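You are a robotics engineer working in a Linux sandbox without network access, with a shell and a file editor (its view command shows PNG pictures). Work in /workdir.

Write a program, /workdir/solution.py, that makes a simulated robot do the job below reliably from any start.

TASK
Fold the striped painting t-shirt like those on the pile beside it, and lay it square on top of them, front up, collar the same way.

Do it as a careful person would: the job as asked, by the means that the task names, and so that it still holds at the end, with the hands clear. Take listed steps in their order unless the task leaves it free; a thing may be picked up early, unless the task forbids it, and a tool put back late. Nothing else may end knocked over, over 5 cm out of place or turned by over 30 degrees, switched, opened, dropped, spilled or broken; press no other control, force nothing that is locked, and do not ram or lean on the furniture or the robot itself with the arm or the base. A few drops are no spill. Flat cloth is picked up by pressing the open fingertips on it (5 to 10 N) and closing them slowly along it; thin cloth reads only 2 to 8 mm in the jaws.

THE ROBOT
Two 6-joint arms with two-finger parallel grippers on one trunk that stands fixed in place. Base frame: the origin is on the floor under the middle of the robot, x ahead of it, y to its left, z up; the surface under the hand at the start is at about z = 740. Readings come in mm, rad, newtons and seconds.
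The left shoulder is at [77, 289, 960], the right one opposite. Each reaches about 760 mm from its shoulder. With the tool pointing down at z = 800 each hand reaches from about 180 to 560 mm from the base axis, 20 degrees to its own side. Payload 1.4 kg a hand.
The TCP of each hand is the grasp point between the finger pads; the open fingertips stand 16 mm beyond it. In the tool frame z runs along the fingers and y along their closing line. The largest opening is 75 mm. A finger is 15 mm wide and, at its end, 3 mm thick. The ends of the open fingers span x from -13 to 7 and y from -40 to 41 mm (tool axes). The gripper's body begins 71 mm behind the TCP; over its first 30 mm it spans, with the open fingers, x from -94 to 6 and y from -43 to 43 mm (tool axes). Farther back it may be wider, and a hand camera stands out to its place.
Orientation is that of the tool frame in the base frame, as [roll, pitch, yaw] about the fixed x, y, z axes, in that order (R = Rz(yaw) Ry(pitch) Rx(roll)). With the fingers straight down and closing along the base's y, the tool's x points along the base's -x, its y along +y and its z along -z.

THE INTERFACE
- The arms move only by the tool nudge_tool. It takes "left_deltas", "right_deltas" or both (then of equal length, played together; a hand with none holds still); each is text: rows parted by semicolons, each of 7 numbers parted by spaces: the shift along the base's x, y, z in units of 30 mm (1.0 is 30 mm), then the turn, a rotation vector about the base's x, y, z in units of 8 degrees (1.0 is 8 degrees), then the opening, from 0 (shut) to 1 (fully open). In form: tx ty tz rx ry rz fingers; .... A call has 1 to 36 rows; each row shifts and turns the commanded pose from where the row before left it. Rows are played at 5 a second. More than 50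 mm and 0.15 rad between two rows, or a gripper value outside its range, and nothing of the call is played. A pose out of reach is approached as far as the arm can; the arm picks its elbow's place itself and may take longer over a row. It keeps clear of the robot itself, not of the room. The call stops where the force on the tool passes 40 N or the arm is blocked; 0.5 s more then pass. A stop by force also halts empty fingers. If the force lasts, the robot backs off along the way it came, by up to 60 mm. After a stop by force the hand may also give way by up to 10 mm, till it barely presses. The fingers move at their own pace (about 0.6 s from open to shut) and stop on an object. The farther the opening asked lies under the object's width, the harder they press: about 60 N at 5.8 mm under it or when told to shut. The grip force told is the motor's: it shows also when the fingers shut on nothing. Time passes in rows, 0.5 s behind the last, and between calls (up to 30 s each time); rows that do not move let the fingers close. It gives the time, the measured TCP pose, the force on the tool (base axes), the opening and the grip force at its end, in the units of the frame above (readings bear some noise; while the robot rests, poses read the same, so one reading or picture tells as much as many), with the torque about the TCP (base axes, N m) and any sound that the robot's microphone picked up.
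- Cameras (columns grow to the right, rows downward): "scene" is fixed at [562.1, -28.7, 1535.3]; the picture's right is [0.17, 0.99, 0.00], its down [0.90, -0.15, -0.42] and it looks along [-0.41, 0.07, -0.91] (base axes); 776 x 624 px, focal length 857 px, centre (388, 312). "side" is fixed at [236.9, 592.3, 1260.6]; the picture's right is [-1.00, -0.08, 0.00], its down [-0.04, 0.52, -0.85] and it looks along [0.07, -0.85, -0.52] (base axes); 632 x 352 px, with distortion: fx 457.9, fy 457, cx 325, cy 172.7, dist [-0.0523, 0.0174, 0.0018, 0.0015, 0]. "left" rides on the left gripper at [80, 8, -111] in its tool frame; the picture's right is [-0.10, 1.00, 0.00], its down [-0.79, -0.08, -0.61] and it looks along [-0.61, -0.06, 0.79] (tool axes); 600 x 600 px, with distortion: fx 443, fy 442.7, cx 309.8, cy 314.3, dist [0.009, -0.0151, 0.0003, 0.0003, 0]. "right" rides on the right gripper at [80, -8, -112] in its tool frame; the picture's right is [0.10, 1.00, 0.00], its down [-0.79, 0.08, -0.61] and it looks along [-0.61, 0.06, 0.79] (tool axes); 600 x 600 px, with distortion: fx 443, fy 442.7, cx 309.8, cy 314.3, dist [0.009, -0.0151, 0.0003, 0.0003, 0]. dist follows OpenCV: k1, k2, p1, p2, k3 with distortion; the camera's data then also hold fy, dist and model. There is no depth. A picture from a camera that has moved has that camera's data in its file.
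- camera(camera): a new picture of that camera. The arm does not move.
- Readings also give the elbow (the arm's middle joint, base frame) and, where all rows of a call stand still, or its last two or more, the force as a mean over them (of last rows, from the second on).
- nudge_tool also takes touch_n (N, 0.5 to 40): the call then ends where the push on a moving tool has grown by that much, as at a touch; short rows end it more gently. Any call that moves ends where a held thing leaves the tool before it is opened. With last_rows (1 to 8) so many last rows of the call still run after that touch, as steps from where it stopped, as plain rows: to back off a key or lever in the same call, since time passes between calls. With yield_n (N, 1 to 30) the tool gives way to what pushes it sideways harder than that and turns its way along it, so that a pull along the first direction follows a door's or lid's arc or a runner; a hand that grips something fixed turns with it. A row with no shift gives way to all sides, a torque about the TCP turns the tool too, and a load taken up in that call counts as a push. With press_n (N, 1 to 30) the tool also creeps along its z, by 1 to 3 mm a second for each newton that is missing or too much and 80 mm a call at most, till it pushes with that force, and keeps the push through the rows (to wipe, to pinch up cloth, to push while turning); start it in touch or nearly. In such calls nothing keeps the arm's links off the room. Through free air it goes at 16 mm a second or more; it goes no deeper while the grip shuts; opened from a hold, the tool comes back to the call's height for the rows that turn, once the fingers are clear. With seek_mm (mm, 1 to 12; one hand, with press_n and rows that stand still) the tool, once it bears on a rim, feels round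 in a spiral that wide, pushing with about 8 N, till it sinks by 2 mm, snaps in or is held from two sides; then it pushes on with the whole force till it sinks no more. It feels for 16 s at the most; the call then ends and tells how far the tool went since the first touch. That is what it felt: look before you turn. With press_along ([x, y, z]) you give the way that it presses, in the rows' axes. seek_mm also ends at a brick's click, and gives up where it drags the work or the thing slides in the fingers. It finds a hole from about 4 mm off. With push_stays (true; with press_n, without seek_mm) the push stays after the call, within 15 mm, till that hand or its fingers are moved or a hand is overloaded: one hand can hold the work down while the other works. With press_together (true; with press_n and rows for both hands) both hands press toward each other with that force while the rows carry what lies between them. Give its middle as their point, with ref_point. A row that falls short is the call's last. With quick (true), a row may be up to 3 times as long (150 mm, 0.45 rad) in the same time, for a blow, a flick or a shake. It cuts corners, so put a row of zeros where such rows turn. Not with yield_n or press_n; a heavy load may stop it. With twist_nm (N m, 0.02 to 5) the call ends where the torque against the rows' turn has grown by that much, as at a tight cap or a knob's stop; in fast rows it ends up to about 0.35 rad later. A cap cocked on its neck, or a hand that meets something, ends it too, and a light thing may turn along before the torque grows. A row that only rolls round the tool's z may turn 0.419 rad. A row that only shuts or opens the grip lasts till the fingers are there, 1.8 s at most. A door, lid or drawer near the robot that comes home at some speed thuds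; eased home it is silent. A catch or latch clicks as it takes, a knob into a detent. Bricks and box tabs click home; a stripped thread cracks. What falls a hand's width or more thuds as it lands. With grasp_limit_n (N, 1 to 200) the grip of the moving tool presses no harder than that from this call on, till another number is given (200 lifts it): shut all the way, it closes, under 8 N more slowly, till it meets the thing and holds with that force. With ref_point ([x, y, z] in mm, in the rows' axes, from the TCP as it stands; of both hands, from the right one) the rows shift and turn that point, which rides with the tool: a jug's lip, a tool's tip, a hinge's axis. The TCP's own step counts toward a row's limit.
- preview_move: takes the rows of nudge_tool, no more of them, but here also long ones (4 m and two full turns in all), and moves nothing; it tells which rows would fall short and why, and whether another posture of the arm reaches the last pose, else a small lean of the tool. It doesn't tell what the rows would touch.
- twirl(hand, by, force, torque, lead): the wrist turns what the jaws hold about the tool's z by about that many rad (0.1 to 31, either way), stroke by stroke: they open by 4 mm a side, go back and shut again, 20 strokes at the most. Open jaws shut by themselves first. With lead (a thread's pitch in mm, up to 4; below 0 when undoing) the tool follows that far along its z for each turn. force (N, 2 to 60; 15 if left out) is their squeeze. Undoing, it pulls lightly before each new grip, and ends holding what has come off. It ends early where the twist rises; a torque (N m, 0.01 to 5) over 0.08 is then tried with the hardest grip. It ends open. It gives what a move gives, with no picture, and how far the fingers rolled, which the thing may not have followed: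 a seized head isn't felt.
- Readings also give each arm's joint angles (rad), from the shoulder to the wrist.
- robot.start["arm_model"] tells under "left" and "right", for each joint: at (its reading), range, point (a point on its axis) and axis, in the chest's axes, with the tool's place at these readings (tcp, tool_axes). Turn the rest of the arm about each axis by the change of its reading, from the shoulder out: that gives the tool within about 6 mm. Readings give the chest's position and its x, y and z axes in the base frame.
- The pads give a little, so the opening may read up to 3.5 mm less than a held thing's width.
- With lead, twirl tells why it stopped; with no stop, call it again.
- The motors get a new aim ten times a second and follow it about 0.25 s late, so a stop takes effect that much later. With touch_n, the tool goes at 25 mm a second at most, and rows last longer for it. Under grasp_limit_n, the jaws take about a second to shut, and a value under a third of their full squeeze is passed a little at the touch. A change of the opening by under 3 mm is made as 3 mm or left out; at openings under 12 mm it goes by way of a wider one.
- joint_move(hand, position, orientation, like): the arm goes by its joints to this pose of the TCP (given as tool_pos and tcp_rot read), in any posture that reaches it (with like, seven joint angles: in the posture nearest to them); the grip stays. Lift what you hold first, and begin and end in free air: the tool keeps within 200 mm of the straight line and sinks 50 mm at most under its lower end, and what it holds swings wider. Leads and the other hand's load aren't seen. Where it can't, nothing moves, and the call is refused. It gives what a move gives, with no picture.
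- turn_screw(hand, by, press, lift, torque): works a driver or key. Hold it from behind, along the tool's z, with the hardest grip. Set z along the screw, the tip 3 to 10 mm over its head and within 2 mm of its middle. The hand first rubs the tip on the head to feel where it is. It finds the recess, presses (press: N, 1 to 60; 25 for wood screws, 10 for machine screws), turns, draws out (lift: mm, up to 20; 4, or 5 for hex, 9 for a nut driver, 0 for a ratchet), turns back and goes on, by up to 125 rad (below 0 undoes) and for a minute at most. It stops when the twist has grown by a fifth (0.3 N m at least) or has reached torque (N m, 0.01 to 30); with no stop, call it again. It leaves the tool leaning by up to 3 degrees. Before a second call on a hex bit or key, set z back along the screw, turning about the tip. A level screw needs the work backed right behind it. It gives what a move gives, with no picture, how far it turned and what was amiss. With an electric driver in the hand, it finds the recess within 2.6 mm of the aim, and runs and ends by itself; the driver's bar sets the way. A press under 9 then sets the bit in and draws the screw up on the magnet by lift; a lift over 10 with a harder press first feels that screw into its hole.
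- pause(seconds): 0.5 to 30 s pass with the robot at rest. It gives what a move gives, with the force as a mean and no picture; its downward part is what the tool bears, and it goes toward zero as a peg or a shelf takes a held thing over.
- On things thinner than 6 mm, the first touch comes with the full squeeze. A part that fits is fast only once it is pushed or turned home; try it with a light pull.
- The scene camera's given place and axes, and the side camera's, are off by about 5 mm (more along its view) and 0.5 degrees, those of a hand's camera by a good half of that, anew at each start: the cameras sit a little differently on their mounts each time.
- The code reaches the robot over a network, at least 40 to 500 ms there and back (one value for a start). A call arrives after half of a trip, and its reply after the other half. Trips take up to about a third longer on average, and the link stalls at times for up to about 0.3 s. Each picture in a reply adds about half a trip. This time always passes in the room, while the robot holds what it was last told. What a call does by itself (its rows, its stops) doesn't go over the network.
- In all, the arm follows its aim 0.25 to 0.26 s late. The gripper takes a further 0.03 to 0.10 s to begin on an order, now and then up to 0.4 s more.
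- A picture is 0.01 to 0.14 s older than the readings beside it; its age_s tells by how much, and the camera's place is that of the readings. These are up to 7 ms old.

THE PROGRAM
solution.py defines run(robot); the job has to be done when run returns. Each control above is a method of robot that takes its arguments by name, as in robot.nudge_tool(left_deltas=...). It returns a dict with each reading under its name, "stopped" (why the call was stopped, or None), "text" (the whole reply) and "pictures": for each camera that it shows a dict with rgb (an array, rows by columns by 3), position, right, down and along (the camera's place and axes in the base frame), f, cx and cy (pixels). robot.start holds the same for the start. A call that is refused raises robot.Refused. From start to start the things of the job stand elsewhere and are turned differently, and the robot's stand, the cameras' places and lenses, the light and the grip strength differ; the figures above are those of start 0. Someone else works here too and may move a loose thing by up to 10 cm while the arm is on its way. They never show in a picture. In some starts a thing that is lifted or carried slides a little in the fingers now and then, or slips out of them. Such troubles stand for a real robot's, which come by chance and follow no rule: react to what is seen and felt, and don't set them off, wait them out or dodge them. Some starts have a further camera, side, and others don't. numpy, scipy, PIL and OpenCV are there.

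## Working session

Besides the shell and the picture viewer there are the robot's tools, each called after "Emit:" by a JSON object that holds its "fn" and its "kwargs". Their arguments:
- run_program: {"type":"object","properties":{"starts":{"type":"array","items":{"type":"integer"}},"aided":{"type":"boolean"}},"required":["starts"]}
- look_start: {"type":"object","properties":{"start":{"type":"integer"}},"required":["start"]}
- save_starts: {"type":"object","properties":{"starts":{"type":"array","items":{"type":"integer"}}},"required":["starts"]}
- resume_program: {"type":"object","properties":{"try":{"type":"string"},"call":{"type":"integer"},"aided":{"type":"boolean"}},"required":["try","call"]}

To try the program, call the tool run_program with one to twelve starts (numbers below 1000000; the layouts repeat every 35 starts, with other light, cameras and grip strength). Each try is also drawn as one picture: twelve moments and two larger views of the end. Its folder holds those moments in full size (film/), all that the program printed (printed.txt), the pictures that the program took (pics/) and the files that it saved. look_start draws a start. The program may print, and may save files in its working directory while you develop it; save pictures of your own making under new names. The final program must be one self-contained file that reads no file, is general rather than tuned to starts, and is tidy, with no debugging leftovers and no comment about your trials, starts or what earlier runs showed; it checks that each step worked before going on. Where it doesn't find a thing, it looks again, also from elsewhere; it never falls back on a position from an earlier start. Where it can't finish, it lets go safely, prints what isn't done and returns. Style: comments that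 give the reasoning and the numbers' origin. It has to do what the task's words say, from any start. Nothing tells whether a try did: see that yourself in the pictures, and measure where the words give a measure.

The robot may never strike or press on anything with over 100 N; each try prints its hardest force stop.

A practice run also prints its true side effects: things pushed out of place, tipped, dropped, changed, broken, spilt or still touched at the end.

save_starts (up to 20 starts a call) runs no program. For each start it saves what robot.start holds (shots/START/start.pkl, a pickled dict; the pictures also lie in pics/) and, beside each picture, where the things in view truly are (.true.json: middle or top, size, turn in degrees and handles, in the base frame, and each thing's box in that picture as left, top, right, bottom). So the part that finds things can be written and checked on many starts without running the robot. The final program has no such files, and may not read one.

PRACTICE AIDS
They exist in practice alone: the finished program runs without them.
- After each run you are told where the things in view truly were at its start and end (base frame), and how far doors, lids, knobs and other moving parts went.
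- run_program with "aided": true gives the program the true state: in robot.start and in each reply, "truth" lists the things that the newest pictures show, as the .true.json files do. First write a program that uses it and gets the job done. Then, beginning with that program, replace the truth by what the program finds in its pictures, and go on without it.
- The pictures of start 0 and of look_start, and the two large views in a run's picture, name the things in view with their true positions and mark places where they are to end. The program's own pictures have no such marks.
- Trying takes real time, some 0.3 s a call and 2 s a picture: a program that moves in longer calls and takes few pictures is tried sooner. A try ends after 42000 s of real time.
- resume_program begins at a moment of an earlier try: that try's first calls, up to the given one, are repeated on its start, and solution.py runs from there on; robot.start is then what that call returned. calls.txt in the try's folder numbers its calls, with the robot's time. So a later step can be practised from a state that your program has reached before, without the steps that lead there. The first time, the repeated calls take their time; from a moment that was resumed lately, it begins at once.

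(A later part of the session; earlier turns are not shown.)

```bash
cd /workdir && cat dev/s3.py
```

```text
# --------------------------------------------------------------------------------------
# Seeing: the hand cameras tell bare table from cloth
# --------------------------------------------------------------------------------------

# Half of the flat shirt's outline, as measured in pictures: (way from the hem to the
# collar, way from the middle line). Hem corner, armpit, cuff, shoulder seam, collar.
HALF_SHIRT = [(0, 166), (264, 167), (248, 205), (336, 260), (346, 252), (408, 143),
              (438, 66), (451, 54), (436, 25)]
# The same for a folded one, from its middle, in parts of its length and width.
HALF_FOLDED = [(-0.49, 0.37), (-0.44, 0.455), (-0.26, 0.485), (0.40, 0.497), (0.46, 0.35),
               (0.50, 0.275), (0.455, 0.13)]
SHIRT, FOLDED = (np.array(half + [(a, -b) for a, b in half[::-1]], float)
                 for half in (HALF_SHIRT, HALF_FOLDED))
PILE_TOP = TABLE + 42       # two folded shirts of 21 mm
PILE_RIM = TABLE + 28       # the height at which the upper one is widest

CELL, CORNER = 2.0, np.array([130.0, -720.0])     # the map of the table
GRID = CORNER + CELL * np.moveaxis(np.mgrid[:330, :630], 0, -1)

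# Usual sizes of a hand's errors (see Arms.errors); the wrist joints are the least exact.
ERROR_SIZES = np.r_[np.radians([0.7, 0.6, 0.6, 1.7, 1.3, 2.0]), 2.5, 2.5, 3.0, 2.5, 2.5, 2.5]


def disc(size):
    return cv2.getStructuringElement(cv2.MORPH_ELLIPSE, (size, size))


def placed(outline, pose):
    """An outline, or one point of it, laid on the table at the pose (x, y, angle)."""
    return pose[:2] + np.asarray(outline) @ np.array([heading(pose[2]), heading(pose[2] + 90)])


class View:
    """A picture of a hand's camera, each pixel marked cloth (1), table (-1) or unknown (0)."""

    def __init__(self, hand, picture, tcps, axes, width):
        self.hand, self.tcp, self.axes = hand, tcps[hand], axes[hand]
        joint_axes, levers = levers_of(tcps, axes)
        self.joint_axes, self.levers = joint_axes[hand], (levers - HOME_LEVERS)[hand]
        self.offset = np.array(picture["position"], float) - self.tcp
        self.frame = np.array([picture[key] for key in ("right", "down", "along")], float)
        self.lens = (np.array([[picture["f"], 0, picture["cx"]],
                               [0, picture.get("fy", picture["f"]), picture["cy"]], [0, 0, 1.0]]),
                     np.array(picture.get("dist", [0] * 5), float))
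        rgb = cv2.GaussianBlur(np.asarray(picture["rgb"])[..., :3].astype(np.float32), (0, 0), 1.2)
        light = rgb.sum(2)
        warmth = (rgb[..., 0] - rgb[..., 2]) / (light + 1)
        free = ~self.own_gripper(light.shape, width)
        # Wood has a warmth of 0.2 to 0.35, the grey cloth about 0, its stripes less. Each
        # camera has its own cast, so the limit is put half way between the two it sees.
        wood = free & (warmth > 0.16)
        wood_warmth, wood_light = ((np.median(warmth[wood]), np.median(light[wood]))
                                   if wood.sum() > 2000 else (0.27, 0.8 * np.median(light[free])))
        grey = free & (light > 0.9 * wood_light) & (warmth < wood_warmth - 0.13)
        grey_warmth = np.median(warmth[grey]) if grey.sum() > 2000 else wood_warmth - 0.26
        wood = warmth > (wood_warmth + grey_warmth) / 2
        self.stripes = free & (warmth < grey_warmth - 0.14) & (light > 0.25 * wood_light)
        # The robot is as grey as the cloth, but much darker.
        cloth = ~wood & ((light > 0.6 * wood_light) | self.stripes)
        wood &= light > 0.15 * wood_light
        self.rgb = rgb                                                                   #DEV
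        self.marks = (cloth.astype(np.float32) - wood) * free

    def rays(self, pixels):
        """Directions (camera axes) of an array of (column, row)."""
        flat = cv2.undistortPoints(np.float32(pixels).reshape(-1, 1, 2), *self.lens)[:, 0]
        return np.c_[flat, np.ones(len(flat))]

    def own_gripper(self, shape, width):
        """Pixels that may show the hand itself: its outline in the plane of the fingers."""
        rows, columns = np.mgrid[:shape[0]:4, :shape[1]:4]
        rays = self.rays(np.dstack([columns, rows])) @ self.frame @ self.axes
        eye = self.offset @ self.axes
        _, y, z = (eye + rays * (-eye[0] / np.minimum(rays[:, :1], -0.01))).T
        finger = (z < 42) & (abs(abs(y) - width / 2 - 5) < np.interp(z, [-50, 0, 42], [38, 17, 11]))
        hidden = (finger | (z < -50)).reshape(rows.shape)
        return np.kron(hidden, np.ones((4, 4), bool))[:shape[0], :shape[1]]

    def camera(self, errors):
        """The camera's true place and axes."""
        offsets, shift, mount = np.split(errors[self.hand], [6, 9])
        turn, tcp = spin(offsets @ self.joint_axes), self.tcp + offsets @ self.levers + shift
        return tcp + turn @ (self.offset + self.axes @ mount), self.frame @ turn.T

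    def edge_rays(self):
        """Rays through some hundred pixels where cloth borders on table."""
        table = cv2.morphologyEx(np.uint8(self.marks < 0), cv2.MORPH_OPEN, disc(5))
        cloth = cv2.morphologyEx(np.uint8(self.marks > 0), cv2.MORPH_CLOSE, disc(5))
        known = cv2.erode(cv2.morphologyEx(table | cloth, cv2.MORPH_CLOSE, disc(5)), disc(9))
        rows, columns = np.nonzero(cv2.morphologyEx(table, cv2.MORPH_GRADIENT, disc(3)) & known)
        picked = np.random.default_rng(0).permutation(len(rows))[:300]
        return self.rays(np.c_[columns, rows][picked]) if len(picked) else np.zeros((0, 3))

    def on_level(self, rays, errors, z):
        place, frame = self.camera(errors)
        rays = rays @ frame
        return (place + rays * (z - place[2]) / np.minimum(rays[:, 2:], -0.05))[:, :2]

    def from_above(self, image, errors, z):
        """An image of this view drawn on the map, as if all of it lay at the height z."""
        place, frame = self.camera(errors)
        x, y, depth = np.moveaxis(np.float32((at(GRID, z) - place) @ frame.T), -1, 0)
        x, y = x / np.maximum(depth, 1), y / np.maximum(depth, 1)
        (matrix, (k1, k2, *_)), radius = self.lens, x * x + y * y
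        scale = np.where((depth > 1) & (radius < 1.2), 1 + radius * (k1 + radius * k2), 1e4)
        return cv2.remap(np.float32(image), np.float32(matrix[0, 2] + matrix[0, 0] * x * scale),
                         np.float32(matrix[1, 2] + matrix[1, 1] * y * scale), cv2.INTER_LINEAR)


def table_map(views, errors, z):
    """Marks of the map's cells at the height z. A cell through which a view sees the table
    is empty: that takes off what a thick edge hides. Views flatter than 45 degrees are
    inexact, so they only fill the gaps."""
    def merged(marks):
        return np.float32(np.where(marks.min(0) < -0.01, -1, marks.max(0) > 0.01))

    marks = np.array([view.from_above(view.marks, errors, z) for view in views])
    eyes = [view.camera(errors)[0] for view in views]
    steep = merged(marks * [np.linalg.norm(GRID - eye[:2], axis=2) < eye[2] - z for eye in eyes])
    return np.where(steep != 0, steep, merged(marks))


def search(marks, outline, angles):
    """The pose at which an outline fits the map best, to about a centimetre."""
    coarse, cell = cv2.resize(marks, None, fx=1 / 3, fy=1 / 3, interpolation=cv2.INTER_AREA), 3 * CELL
    middle = outline.mean(0)
    half = int(np.linalg.norm(outline - middle, axis=1).max() / cell) + 6
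    coarse = np.pad(coarse, half)
    best = (-np.inf, None)
    for angle in angles:
        corners = placed(outline - middle, np.array([0, 0, angle])) / cell + half
        inside = cv2.fillPoly(np.zeros((2 * half + 1,) * 2, np.float32),
                              [np.int32(np.round(corners[:, ::-1]))], 1)
        scores = cv2.matchTemplate(coarse, 2 * inside - cv2.dilate(inside, disc(9)), cv2.TM_CCORR)
        centre = CORNER + CELL + cell * np.array(np.unravel_index(scores.argmax(), scores.shape))
        if scores.max() > best[0]:
            best = (scores.max(), np.r_[placed(-middle, np.r_[centre, angle]), angle])
    return best[1]


def off_outline(points, outline):
    """Distance of points from an outline that runs clockwise; below 0 inside."""
    sides = np.roll(outline, -1, 0) - outline
    away = points[:, None] - outline
    away = away - sides * np.clip(dot(away, sides) / dot(sides, sides), 0, 1)
    nearest = dot(away, away)[..., 0].argmin(1)
    away, sides = away[np.arange(len(points)), nearest], sides[nearest]
    return np.hypot(*away.T) * np.sign(sides[:, 0] * away[:, 1] - sides[:, 1] * away[:, 0])


def robust_fit(misses, guess, usual, sizes):
    """Gauss-Newton on misses(x) (mm), heeding ever less those that are far off. x is
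    expected to lie within about its sizes of its usual value."""
    x = np.array(guess, float)
    for limit in (30, 20, 14, 10, 7, 5, 4, 3, 3, 3, 3):
        miss = misses(x)
        slopes = np.array([misses(x + step) - miss for step in np.diag(sizes / 200)]).T * 200
        # Neighbouring edge pixels share their errors, so each counts as 4 mm uncertain.
        weights = 1 / (1 + (miss / limit) ** 2) ** 2 / max(4, limit) ** 2
        normal = slopes.T @ (slopes * weights[:, None]) + np.eye(len(x))
        x -= sizes * np.linalg.solve(normal, slopes.T @ (weights * miss) + (x - usual) / sizes)
    return x


def fit_shirt(views, pose, errors):
    """The flat shirt's pose and both hands' errors, from its outline in all the views."""
    rays = [view.edge_rays() for view in views]

    def misses(x):
        points = [view.on_level(ray, x[3:].reshape(2, -1), TABLE + 2) for view, ray in zip(views, rays)]
        return off_outline(np.concatenate(points), placed(SHIRT, x[:3]))

    x = robust_fit(misses, np.r_[pose, errors.ravel()], np.r_[pose, 0 * errors.ravel()],
                   np.r_[50, 50, 20, ERROR_SIZES, ERROR_SIZES])
    return x[:3], x[3:].reshape(2, -1)


def fit_pile(views, errors, guess, z=PILE_RIM):
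    """Middle, angle, length and width of the pile, from the edges near a guess at these."""
    points = np.concatenate([view.on_level(view.edge_rays(), errors, z) for view in views])
    points = points[abs(off_outline(points, placed(FOLDED * guess[3:], guess))) < 30]
    return robust_fit(lambda x: off_outline(points, placed(FOLDED * x[3:], x)), guess, guess,
                      np.array([50, 50, 20, 5, 5.0]))


def filled(outline):
    """The map's cells inside an outline."""
    corners = np.int32(np.round((outline - CORNER) / CELL * 8))[:, ::-1]
    return cv2.fillPoly(np.zeros(GRID.shape[:2], np.uint8), [corners], 1, shift=3)


def agreement(marks, region):
    """In bands 6 to 16 mm inside and outside a region's edge: the share of the cells that
    are known, and the share of these that show cloth inside and table outside."""
    inner = cv2.erode(region, disc(7)) - cv2.erode(region, disc(17))
    outer = cv2.dilate(region, disc(17)) - cv2.dilate(region, disc(7))
    votes = np.r_[marks[inner > 0], -marks[outer > 0]]
    return (votes != 0).mean(), ((votes > 0).sum() + 100) / ((votes != 0).sum() + 100)


def cloth_region(marks, seed):
    """The piece of cloth at the seed point, without specks and with its paint spots filled."""
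    cloth = cv2.morphologyEx(np.uint8(marks > 0), cv2.MORPH_CLOSE, disc(3))
    outlines = cv2.findContours(cv2.morphologyEx(cloth, cv2.MORPH_OPEN, disc(3)),
                                cv2.RETR_EXTERNAL, cv2.CHAIN_APPROX_SIMPLE)[0]
    cell = tuple(float(k) for k in (seed - CORNER)[::-1] / CELL)
    best = max(outlines, key=lambda outline: cv2.pointPolygonTest(outline, cell, True), default=None)
    return cv2.drawContours(0 * cloth, [best], 0, 1, -1) if best is not None else 0 * cloth


class Shape:
    """The partly folded shirt from above. Its own axes go by the first fold, its far edge:
    across, away from the robot, and along, to the left."""

    def __init__(self, region, angle):
        for _ in range(2):
            self.turn_to(region, angle)
            stations = np.arange(self.ends[0] + 60, self.ends[1] - 30, 8)
            far = [self.sides(along)[1] for along in stations]
            angle -= np.degrees(np.arctan(np.polyfit(stations, far, 1)[0]))
        self.turn_to(region, angle)

    def turn_to(self, region, angle):
        self.angle, self.axes = angle, np.array([heading(angle), heading(angle + 90)])
        self.across, self.along = self.axes
        self.points = GRID[region > 0] @ self.axes.T
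        self.ends = np.array([self.points[:, 1].min(), self.points[:, 1].max()])

    def sides(self, along):
        """The near and the far edge at this place along the shirt."""
        across = self.points[abs(self.points[:, 1] - along) < 12, 0]
        return np.array([across.min(), across.max()])

    def corners(self, end):
        """The near and the far corner at the right (0) or left (1) end, in its own axes.
        Corners are rounded, so the side is taken 60 mm and the end 14 mm away from them."""
        outward = 2 * end - 1
        sides = self.sides(self.ends[end] - 60 * outward)
        return np.c_[sides, [outward * (outward * self.points[abs(self.points[:, 0] - x) < 5, 1]).max()
                             for x in sides + [14, -14]]]
```

```bash
cd /workdir && cat dev/f3.py; cat dev/build3.sh
```

```text
DRY = globals().get('DRY', False)
def V(*a): return np.array(a, float)
def snap(arms, hands=(LEFT, RIGHT)):
    tcps, axes = arms.measured()
    return [View(k, arms.robot.camera(camera=HANDS[k])["pictures"][HANDS[k]], tcps, axes, arms.widths()[k]) for k in hands]
def pics(arms, *cs):
    for c in cs:
        try: arms.robot.camera(camera=c)
        except arms.robot.Refused: pass
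NTOP = [0]
def savetop(arms, views, z, name, region=None, dots=()):
    W = np.array([v.from_above(cv2.erode(np.float32(v.marks != 0), disc(3)) + .002, arms.errors, z) for v in views])
    W = W / np.array([1 + (np.linalg.norm(GRID - v.camera(arms.errors)[0][:2], axis=2) / 200) ** 6 for v in views])
    im = (np.array([v.from_above(v.rgb, arms.errors, z) for v in views]) * W[..., None]).sum(0) / (W.sum(0)[..., None] + 1e-12)
    im = cv2.resize(np.uint8(np.clip(im, 0, 255)), None, fx=2, fy=2, interpolation=cv2.INTER_CUBIC)
    if region is not None: cv2.drawContours(im, [2 * c for c in cv2.findContours(region, 0, 1)[0]], -1, (0, 255, 0), 1)
    NTOP[0] += 1; cv2.imwrite('top%d_%s.png' % (NTOP[0], name), im[::-1, ::-1, ::-1])
    pickle.dump((arms.errors, [(v.hand, v.tcp, v.axes) for v in views]), open('top%d.pkl' % NTOP[0], 'wb'))
def look(arms, middle=(410, 30), angle=0, gaps=(OPEN,)):
    views = []
    for gap in gaps:
        arms.move(aim(pair(V(*middle), 1000, angle + 90, 410), V(-90, 90) + angle, 0, 0, gap, 0), tag='look'); views += snap(arms)
    return views
def cloth(arms, frame, z, name, fake):
    views = look(arms, placed((-135, 175), frame), frame[2], (0, OPEN)); pics(arms, 'scene', 'side')
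    region = filled(placed(V(*fake), frame)) if DRY else cloth_region(table_map(views, arms.errors, z), placed((-70, 170), frame))
    savetop(arms, views, z + 4, name, region); s = Shape(region, frame[2])
    log('    SHAPE', name, 'angle %.1f' % s.angle, 'ends', s.ends, 'corners', s.corners(0).ravel(), s.corners(1).ravel(), 'widths', np.array([np.ptp(s.sides(a)) for a in np.linspace(*s.ends + [50, -25], 5)]))
    return s
def pile_views(arms, spots):
    views = []
    for x, y in spots:
        arms.move(aim([min(x, 400), y, 1045], 90, -20, 0, OPEN, hand=RIGHT), tag='see pile'); views += snap(arms, [RIGHT])
    return views
def see_pile(arms, name, guess=None, z=PILE_RIM):
    views = pile_views(arms, [(370, -300), (370, -470)] if guess is None else [guess[:2] + [20, -10]])
    if DRY: return V(*PILE0[:2], 1, 227, 187) if guess is None else guess
    marks = table_map(views, arms.errors, z)
    if guess is None:
        marks[GRID[..., 1] > -190] = 0; size = V(228, 188); g = np.r_[search(marks, FOLDED * size, range(-180, 180, 6)), size]
    else:
        marks *= cv2.dilate(filled(placed(FOLDED * guess[3:], guess)), disc(41)); g = np.r_[search(marks, FOLDED * guess[3:], guess[2] + np.arange(-32, 33, 4)), guess[3:]]
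    pile = fit_pile(views, arms.errors, g, z); region = filled(placed(FOLDED * pile[3:], pile))
    log('    PILE', name, pile, 'meant', guess, 100 * V(*agreement(marks, region))); savetop(arms, views, z + 10, name, region)
    return pile
def pinch(arms, spots, yaw, pitch, gap, force, shift=0, z=TABLE, via=(), hover=None, least=1):
    shift = shift + np.zeros((2, 2))
    states = np.array([aim(at(p, h), yaw, pitch, 0, gap, f)[0] for p, h, f in ((spots, z + 36, 0), (spots, z, force), (spots + shift, z, force))])
    angles = arms.ease(states, tied=False)[1, :, ANGLES]; log('    pinch', spots.ravel(), angles.ravel(), 'off yaw', angles[:, 0] - yaw)
    lean = np.sin(np.radians(angles[:, 1])); z = z + 1 + np.maximum(7 * lean, -16 * lean)
    lead = (5 - 14 * np.maximum(lean, 0))[:, None] * unit(spots - BASES[:, :2])
    arms.move(*via, aim(at(spots + lead, z + 36), *angles.T, gap), tag='hover')
    views = snap(arms)
    if hover: spots = hover(views)
    todo = np.array([0, 1])
    for more in (0, 3, 5):
        p, h, s = (spots + lead)[todo], z[todo], shift[todo]; H = dict(hand=todo)
        again = [aim(at(p, h + 2), press=0, rows=2, **H), aim(at(p, h + 8), gap=gap + 2 * more, rows=3, **H)] if more else []
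        arms.move(*again, aim(at(p, h + 16), *angles[todo].T, **H), aim(at(p, h), press=force + more, rows=3, **H), aim(), aim(at(p + s, h), gap=0, rows=6, **H), aim(), tag='pinch')
        pics(arms, 'left', 'right'); todo = np.flatnonzero(arms.widths() < least)
        if not len(todo): break
        log('    RETRY', todo)
    if arms.widths().min() < 1: raise Trouble('pinch missed')
    return spots + shift
def edge_pinch(arms, edges, inward, gap, out, force, yaw, pitch, **kw):
    return pinch(arms, edges + inward * (gap / 2 - out), yaw, pitch, gap, force, shift=inward * 0.4 * gap, **kw)
def release(arms, sweep=0, gap=30, up=70):
    tips = arms.state[:, XYZ] + at(sweep + np.zeros((2, 2)), 0); pics(arms, 'scene', 'left', 'right')
    arms.move(aim(gap=gap), aim(tips, step=14), aim(tips + up * UP), tag='release')
def pair(middle, z, angle, span):
    return at(middle + np.outer([.5, -.5], span * heading(angle)), z)
def calibrate(arms):
    views = look(arms)
    pose = TRUE if DRY else search(table_map(views, arms.errors, TABLE + 2), SHIRT, range(-180, 180, 6))
    arms.move(aim([[540, 210, 880], [350, 60, 900]], [-45, 30], [15, 20], 0), tag='cal'); views += snap(arms)
    arms.move(aim([[400, 190, 950], [400, -130, 950]], [-20, 20], 0, 0), aim([[390, 10, 900], [520, -130, 880]], [-45, 45], [25, 15], 0), tag='cal'); views += snap(arms)
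    if not DRY:
        for _ in range(2): pose, arms.errors = fit_shirt(views, pose, arms.errors)
        log('    shirt', pose, [int(100 * agreement(table_map([v], arms.errors, TABLE + 2), filled(placed(SHIRT, pose)))[1]) for v in views], np.degrees(arms.errors[:, :6]).ravel())
        savetop(arms, views, TABLE + 2, 'cal', filled(placed(SHIRT, pose)))
    return views, pose
LINE = 99
def wanted_shift(pose, dx):
    shifts = np.moveaxis(np.mgrid[-100:101:4, -100:101:4], 0, -1).reshape(-1, 2)
    near, far = (placed((a, -LINE), pose) + shifts for a in (30, 385))
    lack = np.maximum([np.hypot(*(far - BASES[RIGHT, :2]).T) - 570, -160 - near[:, 1], 5 * (218 + 1.8 * dx - near[:, 0])], 0)
    cost = (lack ** 2).sum(0) + (shifts ** 2 * [.02, .4]).sum(1)
    return shifts[cost.argmin()]
def slide(arms, pose, shift, force):
    spots = np.array([next(p for p in placed([(a, l) for a in range(28, 200, 4)], pose) if p[0] + shift[0] > 215) for l in (115, -115)])
    log('    SLIDE', shift, spots.ravel())
    arms.move(aim(at(spots + [40, 0], 860), [-60, 60], 0, 0, 50), aim(at(spots, TABLE + 20)), aim(at(spots, TABLE + 1), press=force, rows=3), aim(),
              aim(at(spots + 1.1 * shift, TABLE + 1), step=10), aim(), aim(at(spots + 1.1 * shift, TABLE + 20), press=0, rows=3), aim(at(spots + [40, 0], 880)), tag='slide')
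def R1(arms, views, pose, gap, force, frame):
    a1 = next(a for a in range(385, 200, -5) if np.linalg.norm(placed((a, -LINE), pose) - BASES[RIGHT, :2]) < 608)
    grips = [(30, -LINE), (a1, -LINE)]; span = a1 - 30 + 2; yaw0 = pose[2] + V(-12, 10); log('    far grip', a1)
    def refit(new):
        if DRY: return spots
        p, arms.errors = fit_shirt(views + new, pose, arms.errors)
        log('    shirt', p, [int(100 * agreement(table_map([v], arms.errors, TABLE + 2), filled(placed(SHIRT, p)))[1]) for v in views + new], np.degrees(arms.errors[:, :6]).ravel())
        return placed(grips, p)
    spots = placed(grips, pose)
    spots = pinch(arms, spots, yaw0, [0, 0], gap, force, hover=refit, via=[aim(at(spots + [[30, 70], [0, -50]], 850), yaw0, 0, 0, gap)], least=2.4)
    m = spots.mean(0); a0 = pose[2] + 180; a2 = frame[2] + 90; yaw0 = arms.state[:, 3]; L = LINE + 166 - (gap / 2 - 4)
    def P(m, z, f=1, **kw):
        return aim(pair(V(*m), z, a0 + (a2 - a0) * f, span), yaw0 * (1 - f) + (V(-80, -45) if z > 900 else V(-100, -73)) * f if z > 880 or f > .9 else yaw0 * (1 - f) + V(-80, -45) * f, 0 if z > 800 or f > .5 else None, 16 if z > 1000 else 0, press=0, **{"step": 38, **kw})
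    G = lambda x: placed((x, 356 - span / 2), frame); x0 = -290
    T = [P(m, 785, 0, rows=2), P(m + [0, 50], 850, .2), P((m + [380, 90]) / 2, 910, .42), P(G(-150) - [20, 90], 970, .68), P(G(x0 - 12), 1085), P(G(x0 - 37), 1092), aim(), P(G(x0), TABLE + L + 12)]
    T += [P(G(x0 + d), TABLE + h) for d, h in lay(L, -x0 - L - 5, .5)] + [P(G(0), 762)]
    arms.move(*T, tag='R1'); release(arms, gap=26)
def lay(L, drag, mu=.7):
    out = []
    for f in (.06, .15, .26, .38, .5, .66):
        a = mu * f * L; s = L - f * L; out.append((f * L + a * np.arcsinh(s / a) + drag * min(1, f / .5), np.hypot(s, a) - a))
    return out
def S3(arms, gap, out, sweep, frame, W=182):
    s = cloth(arms, frame, 746, 'R1', [(23, 386), (23, -40), (-120, -62), (-315, 47), (-262, 140), (-229, 125), (-229, 386)])
    (near, end), (far, _) = s.corners(1); score = s.points @ [-1, -.25]; cuff = s.points[score > score.max() - 3].mean(0)
    e = np.array([(near, end - 13), cuff]); n = s.across; yaw = s.angle + V(-90, 90)
    fold = V(far, s.sides(cuff[1])[1]) - e[:, 0] - W + [-3, 1]; e = e @ s.axes; log('    edges', e.ravel(), 'fold', fold)
    E = edge_pinch(arms, e, n, gap, out, 7, yaw, 0, via=[aim(at(e + 30 * n, 860), yaw, 0, 0, gap)])
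    way = 2 * fold - 2 * (gap - out)
    arms.move(*[aim(at(E + np.outer(t * way, n), TABLE + V(14, 18) + h * .36 * way), press=0, step=25) for t, h in ((.03, .35), (.25, .85), (.5, 1), (.78, .65), (1, 0))], tag='S3')
    release(arms, n * sweep)
def aside(arms): arms.move(aim([360, 240, 1000], -45, 0, 0, hand=LEFT), tag='aside')
def push(arms, pile, goal, lean=0):
    s = np.sign(goal[1] - pile[1]); R = dict(hand=RIGHT); yaw = goal[2] - 90 * s
    spot = lambda pose, off, z: at(placed((3, -s * (pile[4] / 2 + off)), pose), z)
    arms.move(aim(spot(pile, 34, 900), yaw, 0, 0, OPEN, **R), aim(spot(pile, 34, 800), pitch=-lean, **R), aim(spot(pile, 34, 750), rows=3, **R),
              aim(spot(goal, 7, 750), step=22, **R), aim(spot(goal, 27, 752), **R), aim(spot(goal, 32, 860), **R), tag='push')
def turn(arms, poses, squeeze, lean=0):
    half = poses[0][4] / 2
    def H(pose, off, z, **kw): return aim(at(placed([(0, half + 10 + off), (0, -half - 7 - off)], pose), z), pose[2] - 90, [35, -lean], 0, [0, OPEN], **kw)
    a, b = poses[0], poses[-1]
    arms.move(H(a, 40, 900), H(a, 26, 800), H(a, 26, 750, rows=3), H(a, -squeeze, 750, step=9), aim(), tag='clamp'); pics(arms, 'scene', 'side')
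    between = [p + (q - p) * t for p, q in zip(poses, poses[1:]) for t in np.linspace(0, 1, 2 + int(abs(q - p)[2] / 6))[1:]]
    arms.move(*[H(p, -squeeze, 750, step=18) for p in between], aim(), tag='turn'); pics(arms, 'scene', 'side')
    arms.move(H(b, 22, 750, step=10), H(b, 30, 800), H(b, 40, 890), tag='unclamp')
def S4(arms, s, pile, gap, out, lift, roll, sweep, zrel, sf, mu=.6):
    c = s.corners(0); c[:, 1] = c[:, 1].mean(); e = c @ s.axes
    yaw = s.angle + V(-45, 42); inward = heading(yaw + 90).T; pitch = [20, 8]
    E = edge_pinch(arms, e, inward, gap, out, 8, yaw, pitch, z=TABLE + 1, via=[aim(at(e + [[-30, 110], [0, 0]], 880), yaw, pitch, 0, gap)], least=1.5)
    span = np.linalg.norm(E[0] - E[1]); m = E.mean(0); off = m @ s.across - s.sides(s.ends.mean()).mean()
    free = s.ends[1] - m @ s.along; q = np.arange(50, free - 5); a = mu * (free - q); i = np.argmin(abs(np.hypot(q, a) - a - lift))
    reach = free - q[i] + a[i] * np.arcsinh(q[i] / a[i]) + 14; log('    S4 free %.0f span %.0f off %.0f reach %.0f' % (free, span, off, reach))
    G = lambda t: placed((pile[3] / 2 - t, -off), pile)
    def Q(m, z, angle, yaw, pitch, roll=0, step=30, **kw): return aim(pair(m, z, angle + 180, span), angle + V(*yaw), pitch, roll, press=0, step=step, **kw)
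    A = pile[2] - 90; T = PILE_TOP; y0 = (-45, 42)
    arms.move(Q(m, 785, s.angle, y0, None, rows=2), Q(m - 4 * s.along, 900, s.angle, y0, [30, 12]), Q(m - 15 * s.along, 990, s.angle, y0, [35, 15]), Q(G(60), T + lift, A, y0, [45, 15]),
              Q(G(22 + reach), T + lift, A, y0, [55, 15], step=22), tag='drag'); pics(arms, 'scene', 'side', 'left', 'right')
    y1 = (-10, 40)
    arms.move(Q(G(232), T + 200, A, y0, [50, 15]), Q(G(sf + 150), T + 180, A, (-35, 42), [40, 15], roll / 3), Q(G(sf + 65), T + 105, A, y1, [25, 12], roll), Q(G(sf), T + zrel, A, y1, [20, 12], roll, step=22), tag='S4')
    release(arms, heading(pile[2]) * sweep)
def result(arms, pile, name):
    views = pile_views(arms, [pile[:2] + [20, dy] for dy in (70, -30, -110)])
    if DRY: return
    region = cloth_region(table_map(views, arms.errors, PILE_TOP + 8), pile[:2]); P = (GRID[region > 0] - pile[:2]) @ np.array([heading(pile[2]), heading(pile[2] + 90)]).T
    log('    RESULT', name, P.min(0) + pile[3:] / 2, P.max(0) - pile[3:] / 2); savetop(arms, views, PILE_TOP + 20, name, filled(placed(FOLDED * pile[3:], pile)))
ST = [1, 2, 7, 8, 5, 22, 18, 17, 3, 9, 25, 4]
def run(robot):
    arms = Arms(robot); k = ST.index(SID) if SID in ST else SID % 12
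    try:
        views, pose = calibrate(arms)
        aside(arms); home = see_pile(arms, 'pile')
        dx = max(0, min(placed(SHIRT, pose)[:, 0].min(), home[0] - home[3] / 2) - 258); frame = V(530 + dx, 0, -13)
        shift = wanted_shift(pose, dx)
        if np.hypot(*shift) > 28:
            slide(arms, pose, shift, 5)
            if DRY: TRUE[:2] += shift
            views, pose = calibrate(arms)
        v4 = [(40, 10, 250, 0, 28, 42, 20), (40, 10, 285, -30, 35, 38, 20), (44, 10, 250, -30, 35, 38, 20), (36, 10, 285, 0, 28, 42, 20)][k % 4]; squeeze = (8, 12, 5)[k % 3]
        log('VARIANT', v4, squeeze, 'dx', dx)
        R1(arms, views, pose, 46, 9, frame); S3(arms, 44, 10, 0, frame)
        s = cloth(arms, frame, 748, 'S3', [(23, 386), (23, -40), (-69, -64), (-161, -40), (-161, 386)])
        goal = np.r_[V(s.sides(s.ends.mean()).mean(), s.ends[0] - 25 - home[3] / 2) @ s.axes, s.angle + 90, home[3:]]
        mid = home.copy(); mid[1] = goal[1] - 45; clear = goal.copy(); clear[:2] -= 35 * s.along
        aside(arms); push(arms, home, mid); pile = see_pile(arms, 'pushed', mid)
        turn(arms, [pile, clear, goal], squeeze); aside(arms); pile = see_pile(arms, 'turned', goal)
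        S4(arms, s, pile, *v4)
        aside(arms); result(arms, pile, 'done'); pics(arms, 'scene', 'side')
        turn(arms, [pile, mid], squeeze, 10); aside(arms); pile = see_pile(arms, 'back', mid, PILE_RIM + 6)
        push(arms, pile, home, 15); result(arms, home, 'home'); pics(arms, 'scene', 'side')
        arms.move(aim([home[0], home[1] - 130, 850], 90, 25, 0, hand=RIGHT), tag='sideview'); pics(arms, 'right')
    except Trouble as e: log('FAILED', e); pics(arms, 'scene', 'side', 'left', 'right')
cd /workdir; cat dev/a3.py dev/s3.py dev/$1 > solution.py
```

```bash
cd /workdir && cat runs/014_start18/log.txt | cut -c1-260 | sed -n 1,200p
```

```text
.. look slack/stand/table/gap [  8. 170. 279. 137.] rows [11, 0, 0, 0] of 12 end [ 410.  235. 1000.  -91.    3.    3.  410. -175. 1000.   90.    1.   -5.]
[look] rows 12 t=3.2 real 5  
     off [-0.9 -1.6 -1.2 -0.1 -0.5 -0.9] F [3.1, -1.2, 1.1] [-5.5, -1.8, -3.2] w [75. 75.]
.. cal slack/stand/table/gap [ 12. 146. 217.  83.] rows [0, 7, 7, 7] of 8 end [540. 210. 880. -45.  15.   0. 350.  60. 900.  30.  20.   0.]
[cal] rows 8 t=6.7 real 4  
     off [ 1.3 -1.5  2.3  1.3 -2.1  1.5] F [-12.5, 2.5, -3.1] [-6.3, -8.3, -0.7] w [75. 75.]
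.. cal slack/stand/table/gap [  9. 169. 217.  86.] rows [4, 0, 9, 9] of 10 end [ 390.   10.  900.  -45.   25.    0.  520. -130.  880.   45.   15.    0.]
[cal] rows 10 t=10.6 real 5  
     off [ 1.1  5.  -1.3 -1.  -3.1  2.6] F [3.8, -2.7, 1.7] [-12.1, -4.7, -2.6] w [75. 75.]
    shirt [275.9  11.3 -20.1] [100, 100, 100, 100, 100, 100] [ 0.2 -0.3  0.9  4.7 -1.9 -0.2  0.2  0.8  0.3  0.6  1.   3.7]
.. aside slack/stand/table/gap [ 14. 181. 217. 108.] rows [5, 0, 0, 0] of 6 end [ 360.  240. 1000.  -45.    0.    0.  520. -130.  880.   45.   15.    0.]
[aside] rows 6 t=15.2 real 8  
     off [-0.8 -4.3 -2.7 -1.1 -2.2 -3.9] F [-3.4, -0.1, -3.7] [2.5, 0.6, -0.5] w [75. 75.]
.. see pile slack/stand/table/gap [  8. 240. 238. 255.] rows [7, 0, 0, 1] of 8 end [ 360.  240. 1000.  -45.    0.    0.  370. -300. 1045.   91.  -19.   -9.]
[see pile] rows 8 t=17.7 real 6  
     off [-0.8 -4.2 -2.6 -1.3  0.5 -2.3] F [-2.0, 0.4, -1.4] [4.6, 1.3, 3.2] w [75. 75.]
.. see pile slack/stand/table/gap [  9. 240. 337. 344.] rows [0, 0, 0, 0] of 4 end [ 360.  240. 1000.  -45.    0.    0.  370. -470. 1045.   90.  -20.    0.]
[see pile] rows 4 t=19.9 real 4  
     off [-0.8 -4.3 -2.6 -2.7 -2.6 -4.2] F [-4.1, 1.1, -2.6] [-6.5, 1.2, -4.1] w [75. 75.]
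    PILE pile [ 381.  -520.5    1.6  225.4  191.8] meant None [99.4 99. ]
VARIANT (44, 10, 250, -30, 35, 38, 20) 8 dx 0
    far grip 385
    pinch [ 270.2  -92.   603.7 -213.7] [-32.4  -6.7  -0.   -9.9  17.    0. ] off yaw [-0.3  0.2]
.. hover slack/stand/table/gap [ 5. 49. 99. 44.] rows [11, 15, 15, 15] of 16 end [ 273.  -96.  779.  -32.   -7.   -0.  605. -214.  779.  -10.   26.    1.]
[hover] rows 21 t=25.7 real 11  
     off [ 1.6  0.5 -1.1 -1.3 -2.2 -3.6] F [-4.0, 8.7, 0.5] [12.0, 1.4, -1.2] w [45.3 47.7]
    shirt [275.9  10.8 -20. ] [100, 100, 100, 100, 99, 100, 100, 100] [ 0.3 -0.3  0.9  4.7 -2.  -0.2  0.5  0.6  0.1  0.9  0.8  4.3]
.. pinch slack/stand/table/gap [ 8. 14. 70. 28.] rows [1, 4, 4, 1] of 13 end [ 273.  -97.  743.  -32.   -7.   -0.  605. -214.  743.  -10.   17.    0.]
[pinch] rows 13 t=33.0 real 128  
     off [ 0.1  3.4 -0.7 -4.3  1.6 -2.6] F [0.3, -2.0, 9.6] [2.1, 1.0, 11.2] w [3.  3.4]
.. R1 slack/stand/table/gap [ 7. 26. 91. 32.] rows [43, 0, 43, 0] of 44 end [ 610.  347.  762. -101.   -1.    1.  530.   -1.  762.  -76.   -4.    5.]
[R1] rows 36 t=42.7 real 197  
[R1] rows 8 t=45.2 real 66  
     off [-5.  -3.4 -4.  -1.   7.3  5.5] F [-10.2, -0.2, 0.8] [-13.5, -6.0, 0.6] w [3.  3.4]
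.. release slack/stand/table/gap [  7. 315.  89. 175.] rows [3, 1, 1, 0] of 4 end [ 610.  347.  832. -103.   -3.    3.  530.   -1.  832.  -78.   -6.    7.]
[release] rows 4 t=48.3 real 38  
     off [-1.2  2.4 -4.2 -0.1  0.3 -5.1] F [-9.1, 0.3, -1.2] [10.2, 4.7, -0.6] w [25.9 26.2]
.. look slack/stand/table/gap [  5. 245. 165. 187.] rows [11, 10, 0, 0] of 20 end [ 484.  401. 1000. -103.   -2.    0.  392.    1. 1000.   77.   13.   -4.]
[look] rows 22 t=53.6 real 16  
     off [ 8.1  0.4 -4.2  1.7  0.3 -2.9] F [1.4, 0.3, 0.2] [9.5, 8.1, 4.8] w [0. 0.]
.. look slack/stand/table/gap [  7. 267. 332. 205.] rows [1, 1, 1, 1] of 2 end [ 484.  401. 1000. -103.   -2.    1.  392.    1. 1000.   79.    9.  -10.]
[look] rows 2 t=56.4 real 5  
     off [ 3.   0.9 -3.1  0.5  0.1 -0.5] F [3.3, 0.3, 0.3] [1.4, 1.6, 2.0] w [74.9 75. ]
    SHAPE R1 angle -13.1 ends [ 65.1 500.7] corners [261.7 126.6 543.7  89.7] [287.7 500.7 540.7 494.8] widths [265.2 343.6 257.1 257.1 249.3]
    edges [391.  409.6 233.5 139.3] fold [ 68.  161.8]
    pinch [402.6 406.8 245.1 136.5] [-102.7   -2.4   -0.    76.9    1.8   -0. ] off yaw [0.4 0. ]
.. hover slack/stand/table/gap [  8.  45. 111.  93.] rows [5, 7, 7, 7] of 8 end [ 407.  408.  778. -103.   -3.   -0.  247.  141.  777.   77.    6.   -2.]
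[hover] rows 8 t=61.0 real 7  
     off [ 0.6 -3.   4.6  3.3 -2.   2.2] F [1.5, 0.1, 2.3] [-1.0, -2.5, 1.9] w [44.  44.2]
.. pinch slack/stand/table/gap [ 8. 44. 75. 78.] rows [10, 3, 3, 3] of 12 end [ 425.  404.  742. -103.   -2.   -0.  264.  137.  741.   77.    2.   -0.]
[pinch] rows 12 t=65.3 real 61  
     off [-9.4 -1.5 -3.  -6.8 -2.8  5.4] F [-3.5, -0.4, 9.6] [-0.8, 1.6, 9.8] w [3.  2.7]
.. S3 slack/stand/table/gap [ 5. 66. 85. 73.] rows [11, 0, 15, 2] of 16 end [ 486.  387.  754. -103.   -2.   -0.  511.   74.  758.   85.   16.  -16.]
[S3] rows 16 t=70.3 real 93  
     off [-1.2  1.7  0.6 -3.3  1.2  3.2] F [-4.2, -0.2, 0.8] [-1.8, -2.0, 0.4] w [3.  2.7]
.. release slack/stand/table/gap [  8. 260.  85. 136.] rows [3, 0, 1, 0] of 4 end [ 486.  387.  824. -103.   -2.   -0.  511.   74.  828.   85.   18.  -18.]
[release] rows 4 t=73.4 real 35  
     off [-1.1  3.5 -5.9 -0.5 -0.1 -4.6] F [-3.6, -1.2, -2.0] [-5.8, -6.4, -2.0] w [30.1 29.8]
.. look slack/stand/table/gap [  7. 263. 190. 153.] rows [4, 2, 0, 0] of 5 end [ 484.  401. 1000. -103.   -2.    1.  392.    1. 1000.   79.    9.  -10.]
[look] rows 5 t=75.3 real 5  
     off [-0.2  0.3 -2.4  0.5  3.2 -6.3] F [-8.1, -1.9, -3.2] [-4.7, -4.9, -5.0] w [0. 0.]
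.. look slack/stand/table/gap [  7. 267. 332. 207.] rows [0, 0, 0, 0] of 2 end [ 484.  401. 1000. -103.   -2.    1.  392.    1. 1000.   79.   10.   -9.]
[look] rows 2 t=77.7 real 3  
     off [-0.9  0.6 -2.  -1.2  2.5 -3.2] F [-9.8, -2.3, -6.7] [1.1, 1.7, -0.5] w [74.9 75. ]
    SHAPE S3 angle -13.4 ends [ 70.1 509.5] corners [361.   71.6 536.9  90.9] [353.7 507.8 534.7 501.8] widths [176.3 172.8 174.6 179.7 179.4]
.. aside slack/stand/table/gap [  8. 239. 332.  54.] rows [0, 7, 7, 7] of 8 end [ 360.  240. 1000.  -45.    0.    0.  392.    1. 1000.   79.   10.  -10.]
[aside] rows 8 t=82.2 real 6  
     off [ 2.2  2.7 -0.5 -1.4  1.5 -2.4] F [-3.1, 1.6, -1.7] [4.4, 5.8, 3.4] w [74.9 75. ]
.. push slack/stand/table/gap [  7. 173.  87.  80.] rows [20, 24, 42, 0] of 47 end [ 360.  240. 1000.  -45.    0.    0.  388. -342.  860.  -88.    0.    0.]
[push] rows 36 t=90.5 real 26  
[push] rows 12 t=93.8 real 13  
     off [ 1.8  2.5 -0.5 -1.1  2.5 -0.5] F [1.1, 0.1, 1.9] [-1.4, 0.2, -2.2] w [74.9 75. ]
.. see pile slack/stand/table/gap [  7. 197. 204. 227.] rows [13, 0, 0, 22] of 23 end [ 360.  240. 1000.  -45.    0.    0.  400. -224. 1045.   94.  -13.  -12.]
[see pile] rows 24 t=99.6 real 15  
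     off [ 1.7  2.4 -0.5 -0.3 -0.3 -0.3] F [3.4, -0.1, -0.1] [0.7, 0.8, 1.0] w [74.9 75. ]
    PILE pushed [ 384.3 -227.5    4.6  225.7  186.7] meant [ 381.  -214.4    1.6  225.4  191.8] [ 90.3 100. ]
.. clamp slack/stand/table/gap [  8. 156.  46.  43.] rows [6, 28, 28, 32] of 34 end [ 377. -132.  750.  -85.   35.    0.  392. -320.  750.  -85.    0.   -0.]
[clamp] rows 35 t=108.1 real 18  
     off [ 1.3  2.1  0.3  0.2 -2.7 -2. ] F [-1.5, 3.7, 1.2] [2.6, -1.0, -1.1] w [ 0. 75.]
.. turn slack/stand/table/gap [26. 11. 47. 29.] rows [13, 11, 0, 11] of 15 end [ 326. -147.  750.  -21.   24.   -5.  509. -191.  750.  -13.    0.    0.]
[turn] rows 15 t=113.3 real 19  
     off [-9.5 -1.4 -2.3  9.6 -0.2  4.7] F [-0.8, 0.7, 0.1] [-0.2, -1.1, 1.2] w [ 0. 75.]
.. unclamp slack/stand/table/gap [ 6. 11. 82. 15.] rows [8, 3, 0, 6] of 9 end [ 280. -136.  890.  -17.   28.   -4.  556. -202.  890.  -15.   11.    7.]
[unclamp] rows 9 t=117.3 real 10  
     off [ 0.1  3.4 -4.2 -1.6  1.8 -4.4] F [4.3, -7.2, 0.7] [8.1, 0.2, 1.2] w [ 0. 75.]
.. aside slack/stand/table/gap [  8. 110. 222.  45.] rows [0, 0, 0, 0] of 9 end [ 360.  240. 1000.  -45.    0.    0.  556. -202.  890.  -16.   11.    7.]
[aside] rows 9 t=120.0 real 7  
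     off [-1.6  0.7 -0.8 -1.3  0.3 -2.3] F [-6.9, 2.1, -4.3] [-1.4, -0.6, -1.0] w [ 0. 75.]
.. see pile slack/stand/table/gap [  7. 239. 235. 186.] rows [6, 0, 0, 13] of 14 end [ 360.  240. 1000.  -45.    0.    0.  400. -179. 1045.   94.  -11.  -15.]
[see pile] rows 19 t=124.7 real 11  
     off [-1.2  1.4 -0.8  0.3  1.1  0.1] F [-2.6, -0.1, -1.9] [3.2, 2.4, 2.5] w [ 0. 75.]
    PILE turned [ 405.8 -205.3   69.5  224.8  196.1] meant [ 419.  -169.4   76.6  225.4  191.8] [70.3 95.5]
    pinch [380.2   1.6 535.4 -35. ] [-58.4  20.    0.   28.6  16.4   0. ] off yaw [0. 0.]
.. hover slack/stand/table/gap [  7. 123. 110.  24.] rows [8, 11, 12, 12] of 13 end [380.   1. 780. -58.  20.   0. 536. -34. 780.  29.  21.  -1.]
[hover] rows 13 t=129.2 real 8  
     off [-1.6  1.3  1.1  1.6 -2.6  7.5] F [-5.3, 5.8, 1.6] [3.8, 1.0, 0.7] w [44.2 44. ]
.. pinch slack/stand/table/gap [  9. 111.  77.  20.] rows [0, 3, 3, 10] of 12 end [395.  11. 744. -58.  20.   0. 528. -19. 744.  29.  16.   0.]
[pinch] rows 12 t=133.8 real 66  
     off [-8.   2.5 -2.2 -2.5 -6.  -1.5] F [-3.9, 0.9, 10.9] [2.5, 0.5, 10.5] w [1.9 1.9]
    S4 free 407 span 135 off 3 reach 257
   PREVIEW 0 left hand would fall short: row 25, 26 (row 25: the arm would meet the other arm; short by 12.0 mm and 0.035 rad; no clear posture reaches the last pose from here)
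   PREVIEW 10 left hand would fall short: row 26 (row 26: the arm would meet the other arm; short by 14.0 mm and 0.035 rad; no clear posture reaches the last pose from here)
.. drag slack/stand/table/gap [  8. 126.  80.  37.] rows [24, 0, 0, 0] of 26 end [ 287. -339. 1032.  -68.   63.   -5.  413. -386. 1032.   21.   18.   -3.]
[drag] rows 27 t=142.2 real 149  
     off [ 2.6  5.  -0.1 -0.3 -1.1 -2.7] F [-2.1, 7.7, -4.0] [4.5, -0.3, 2.3] w [1.9 1.9]
.. S4 slack/stand/table/gap [  8.  93. 124.  15.] rows [2, 14, 15, 10] of 16 end [ 377.  -96.  820.  -26.   25.  -34.  504. -143.  820.   20.    9.  -25.]
[S4] rows 16 t=148.5 real 92  
     off [ 3.1 -0.9  2.8  2.3 -3.1  1.8] F [-1.6, 0.7, 2.3] [-11.5, -7.5, -0.2] w [1.9 1.9]
.. release slack/stand/table/gap [  7.  93. 123.  15.] rows [5, 0, 3, 5] of 6 end [ 390.  -63.  890.  -26.   26.  -35.  516. -111.  890.   23.   13.  -23.]
[release] rows 6 t=152.3 real 55  
     off [-1.   0.4 -6.3 -4.  -1.4 -6.5] F [5.9, -4.6, -1.6] [-8.2, -6.6, -2.7] w [29.9 29.9]
.. aside slack/stand/table/gap [  8. 155. 211.  20.] rows [7, 0, 7, 0] of 8 end [ 360.  240. 1000.  -45.    0.    0.  516. -111.  890.   23.   13.  -23.]
[aside] rows 8 t=155.2 real 6  
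     off [ 1.  -1.6 -2.8 -1.5 -1.5 -0.4] F [-3.9, -0.1, -3.6] [-3.3, -1.5, -1.2] w [29.9 29.9]
.. see pile slack/stand/table/gap [  7. 239. 229. 144.] rows [4, 0, 0, 7] of 10 end [ 360.  240. 1000.  -45.    0.    0.  400. -135. 1045.   92.   -6.  -16.]
[see pile] rows 10 t=158.0 real 6  
     off [ 1.1 -1.7 -2.6  0.4 -0.3  1.6] F [0.2, -0.5, -0.5] [6.2, 3.6, 4.8] w [29.9 74.9]
.. see pile slack/stand/table/gap [  8. 239. 337. 178.] rows [2, 0, 0, 0] of 3 end [ 360.  240. 1000.  -45.    0.    0.  400. -235. 1045.   94.  -17.  -13.]
[see pile] rows 3 t=160.1 real 3  
     off [ 1.1 -1.7 -2.6 -2.4  0.3 -0.2] F [0.6, -0.2, -0.7] [4.8, 3.4, 3.8] w [29.9 74.9]
.. see pile slack/stand/table/gap [  8. 239. 337. 269.] rows [1, 0, 0, 0] of 2 end [ 360.  240. 1000.  -45.    0.    0.  400. -315. 1045.   92.  -19.   -8.]
[see pile] rows 2 t=161.8 real 3  
     off [ 1.1 -1.7 -2.5  2.2 -0.7 -1.4] F [1.2, -0.5, -0.9] [-0.5, 0.7, -1.6] w [29.9 74.9]
    RESULT done [-20.5 -10.1] [28.8  0.2]
.. clamp slack/stand/table/gap [ 5. 11. 65. 24.] rows [14, 22, 22, 16] of 26 end [ 312. -170.  750.  -36.   27.   -6.  497. -239.  750.  -21.   -8.    0.]
[clamp] rows 32 t=171.3 real 41  
     off [-0.7  1.2  3.6  5.1 -3.4 -2.2] F [0.2, 1.4, 1.9] [-0.2, -0.4, -1.1] w [ 0.  74.9]
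.. turn slack/stand/table/gap [18. 11. 47. 45.] rows [0, 1, 13, 0] of 14 end [ 378. -114.  750.  -89.   35.   -0.  384. -311.  750.  -88.  -10.    0.]
[turn] rows 14 t=176.2 real 89  
     off [-1.4  5.2 -1.6  1.1 -1.1 -0.4] F [-2.9, 2.8, 0.7] [3.1, -0.6, -1.5] w [ 0.  74.9]
.. unclamp slack/stand/table/gap [ 46. 162.  46.  90.] rows [8, 4, 3, 0] of 9 end [ 377.  -66.  890.  -88.   35.    0.  385. -359.  890.  -88.  -10.    0.]
[unclamp] rows 9 t=179.9 real 31  
     off [-5.   1.8 -5.9 -1.6  2.1 -6.7] F [-0.4, -0.2, -2.2] [-0.9, 0.6, -2.4] w [ 0.  74.9]
.. aside slack/stand/table/gap [ 14. 195. 211. 198.] rows [7, 0, 0, 0] of 8 end [ 360.  240. 1000.  -45.    0.    0.  385. -359.  890.  -88.  -10.    0.]
[aside] rows 8 t=182.4 real 4  
     off [-3.2 -0.8  1.6 -1.3  2.  -6.7] F [1.2, -0.2, -0.4] [-0.1, 1.9, -1.0] w [ 0.  74.9]
.. see pile slack/stand/table/gap [  7. 206. 219. 230.] rows [9, 0, 0, 22] of 23 end [ 360.  240. 1000.  -45.    0.    0.  400. -224. 1045.   94.  -13.  -12.]
[see pile] rows 23 t=188.0 real 9  
     off [-1.8 -0.9  2.  -0.2  0.6 -0.7] F [-1.7, -0.6, -1.0] [5.2, 3.5, 5.5] w [ 0.  74.9]
    PILE back [ 401.2 -201.7   14.4  253.8  201.1] meant [ 381.  -214.4    1.6  225.4  191.8] [77.4 98.1]
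.. push slack/stand/table/gap [ 13. 166.  64.  86.] rows [0, 9, 10, 7] of 31 end [ 360.  240. 1000.  -45.    0.    0.  380. -388.  860.   92.  -15.    0.]
[push] rows 31 t=195.7 real 72  
     off [-1.7 -0.9  2.1 -3.  -1.5 -4.9] F [-1.3, -0.4, -1.5] [0.5, -1.3, -2.5] w [ 0.  74.9]
.. see pile slack/stand/table/gap [  8. 206. 209. 408.] rows [4, 0, 0, 0] of 5 end [ 360.  240. 1000.  -45.    0.    0.  400. -450. 1045.   90.  -20.   -1.]
[see pile] rows 5 t=197.7 real 3  
     off [-1.7 -0.9  2.1  1.1  1.1  0.7] F [-0.6, 0.7, -1.0] [-6.0, 0.0, -4.8] w [ 0.  74.9]
.. see pile slack/stand/table/gap [  8. 239. 337. 474.] rows [2, 0, 0, 0] of 3 end [ 360.  240. 1000.  -45.    0.    0.  400. -550. 1045.   86.  -21.    0.]
[see pile] rows 3 t=199.9 real 3  
     off [-1.7 -0.8  2.1 -0.2 -0.1  3. ] F [-1.6, 0.2, 0.0] [6.3, -0.8, 2.4] w [ 0.  74.9]
.. see pile slack/stand/table/gap [  8. 239. 337. 497.] rows [1, 0, 0, 0] of 2 end [ 360.  240. 1000.  -45.    0.    0.  400. -630. 1045.   77.  -24.   -2.]
[see pile] rows 2 t=201.8 real 2  
     off [-1.7 -0.9  2.1  2.2  3.3  0.7] F [-2.5, 0.3, -1.5] [-8.5, 4.6, -6.0] w [ 0.  74.9]
    RESULT home [11.2 11.8] [35.9 25.8]
.. sideview slack/stand/table/gap [  8. 188. 185. 513.] rows [6, 6, 6, 0] of 7 end [ 360.  240. 1000.  -45.    0.    0.  381. -650.  850.   62.   13.    4.]
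[sideview] rows 7 t=205.5 real 4  
     off [-1.6 -0.7  2.   1.  -0.3  2.9] F [-1.2, 0.0, -1.8] [-2.2, 2.4, -0.1] w [ 0.  74.9]
```

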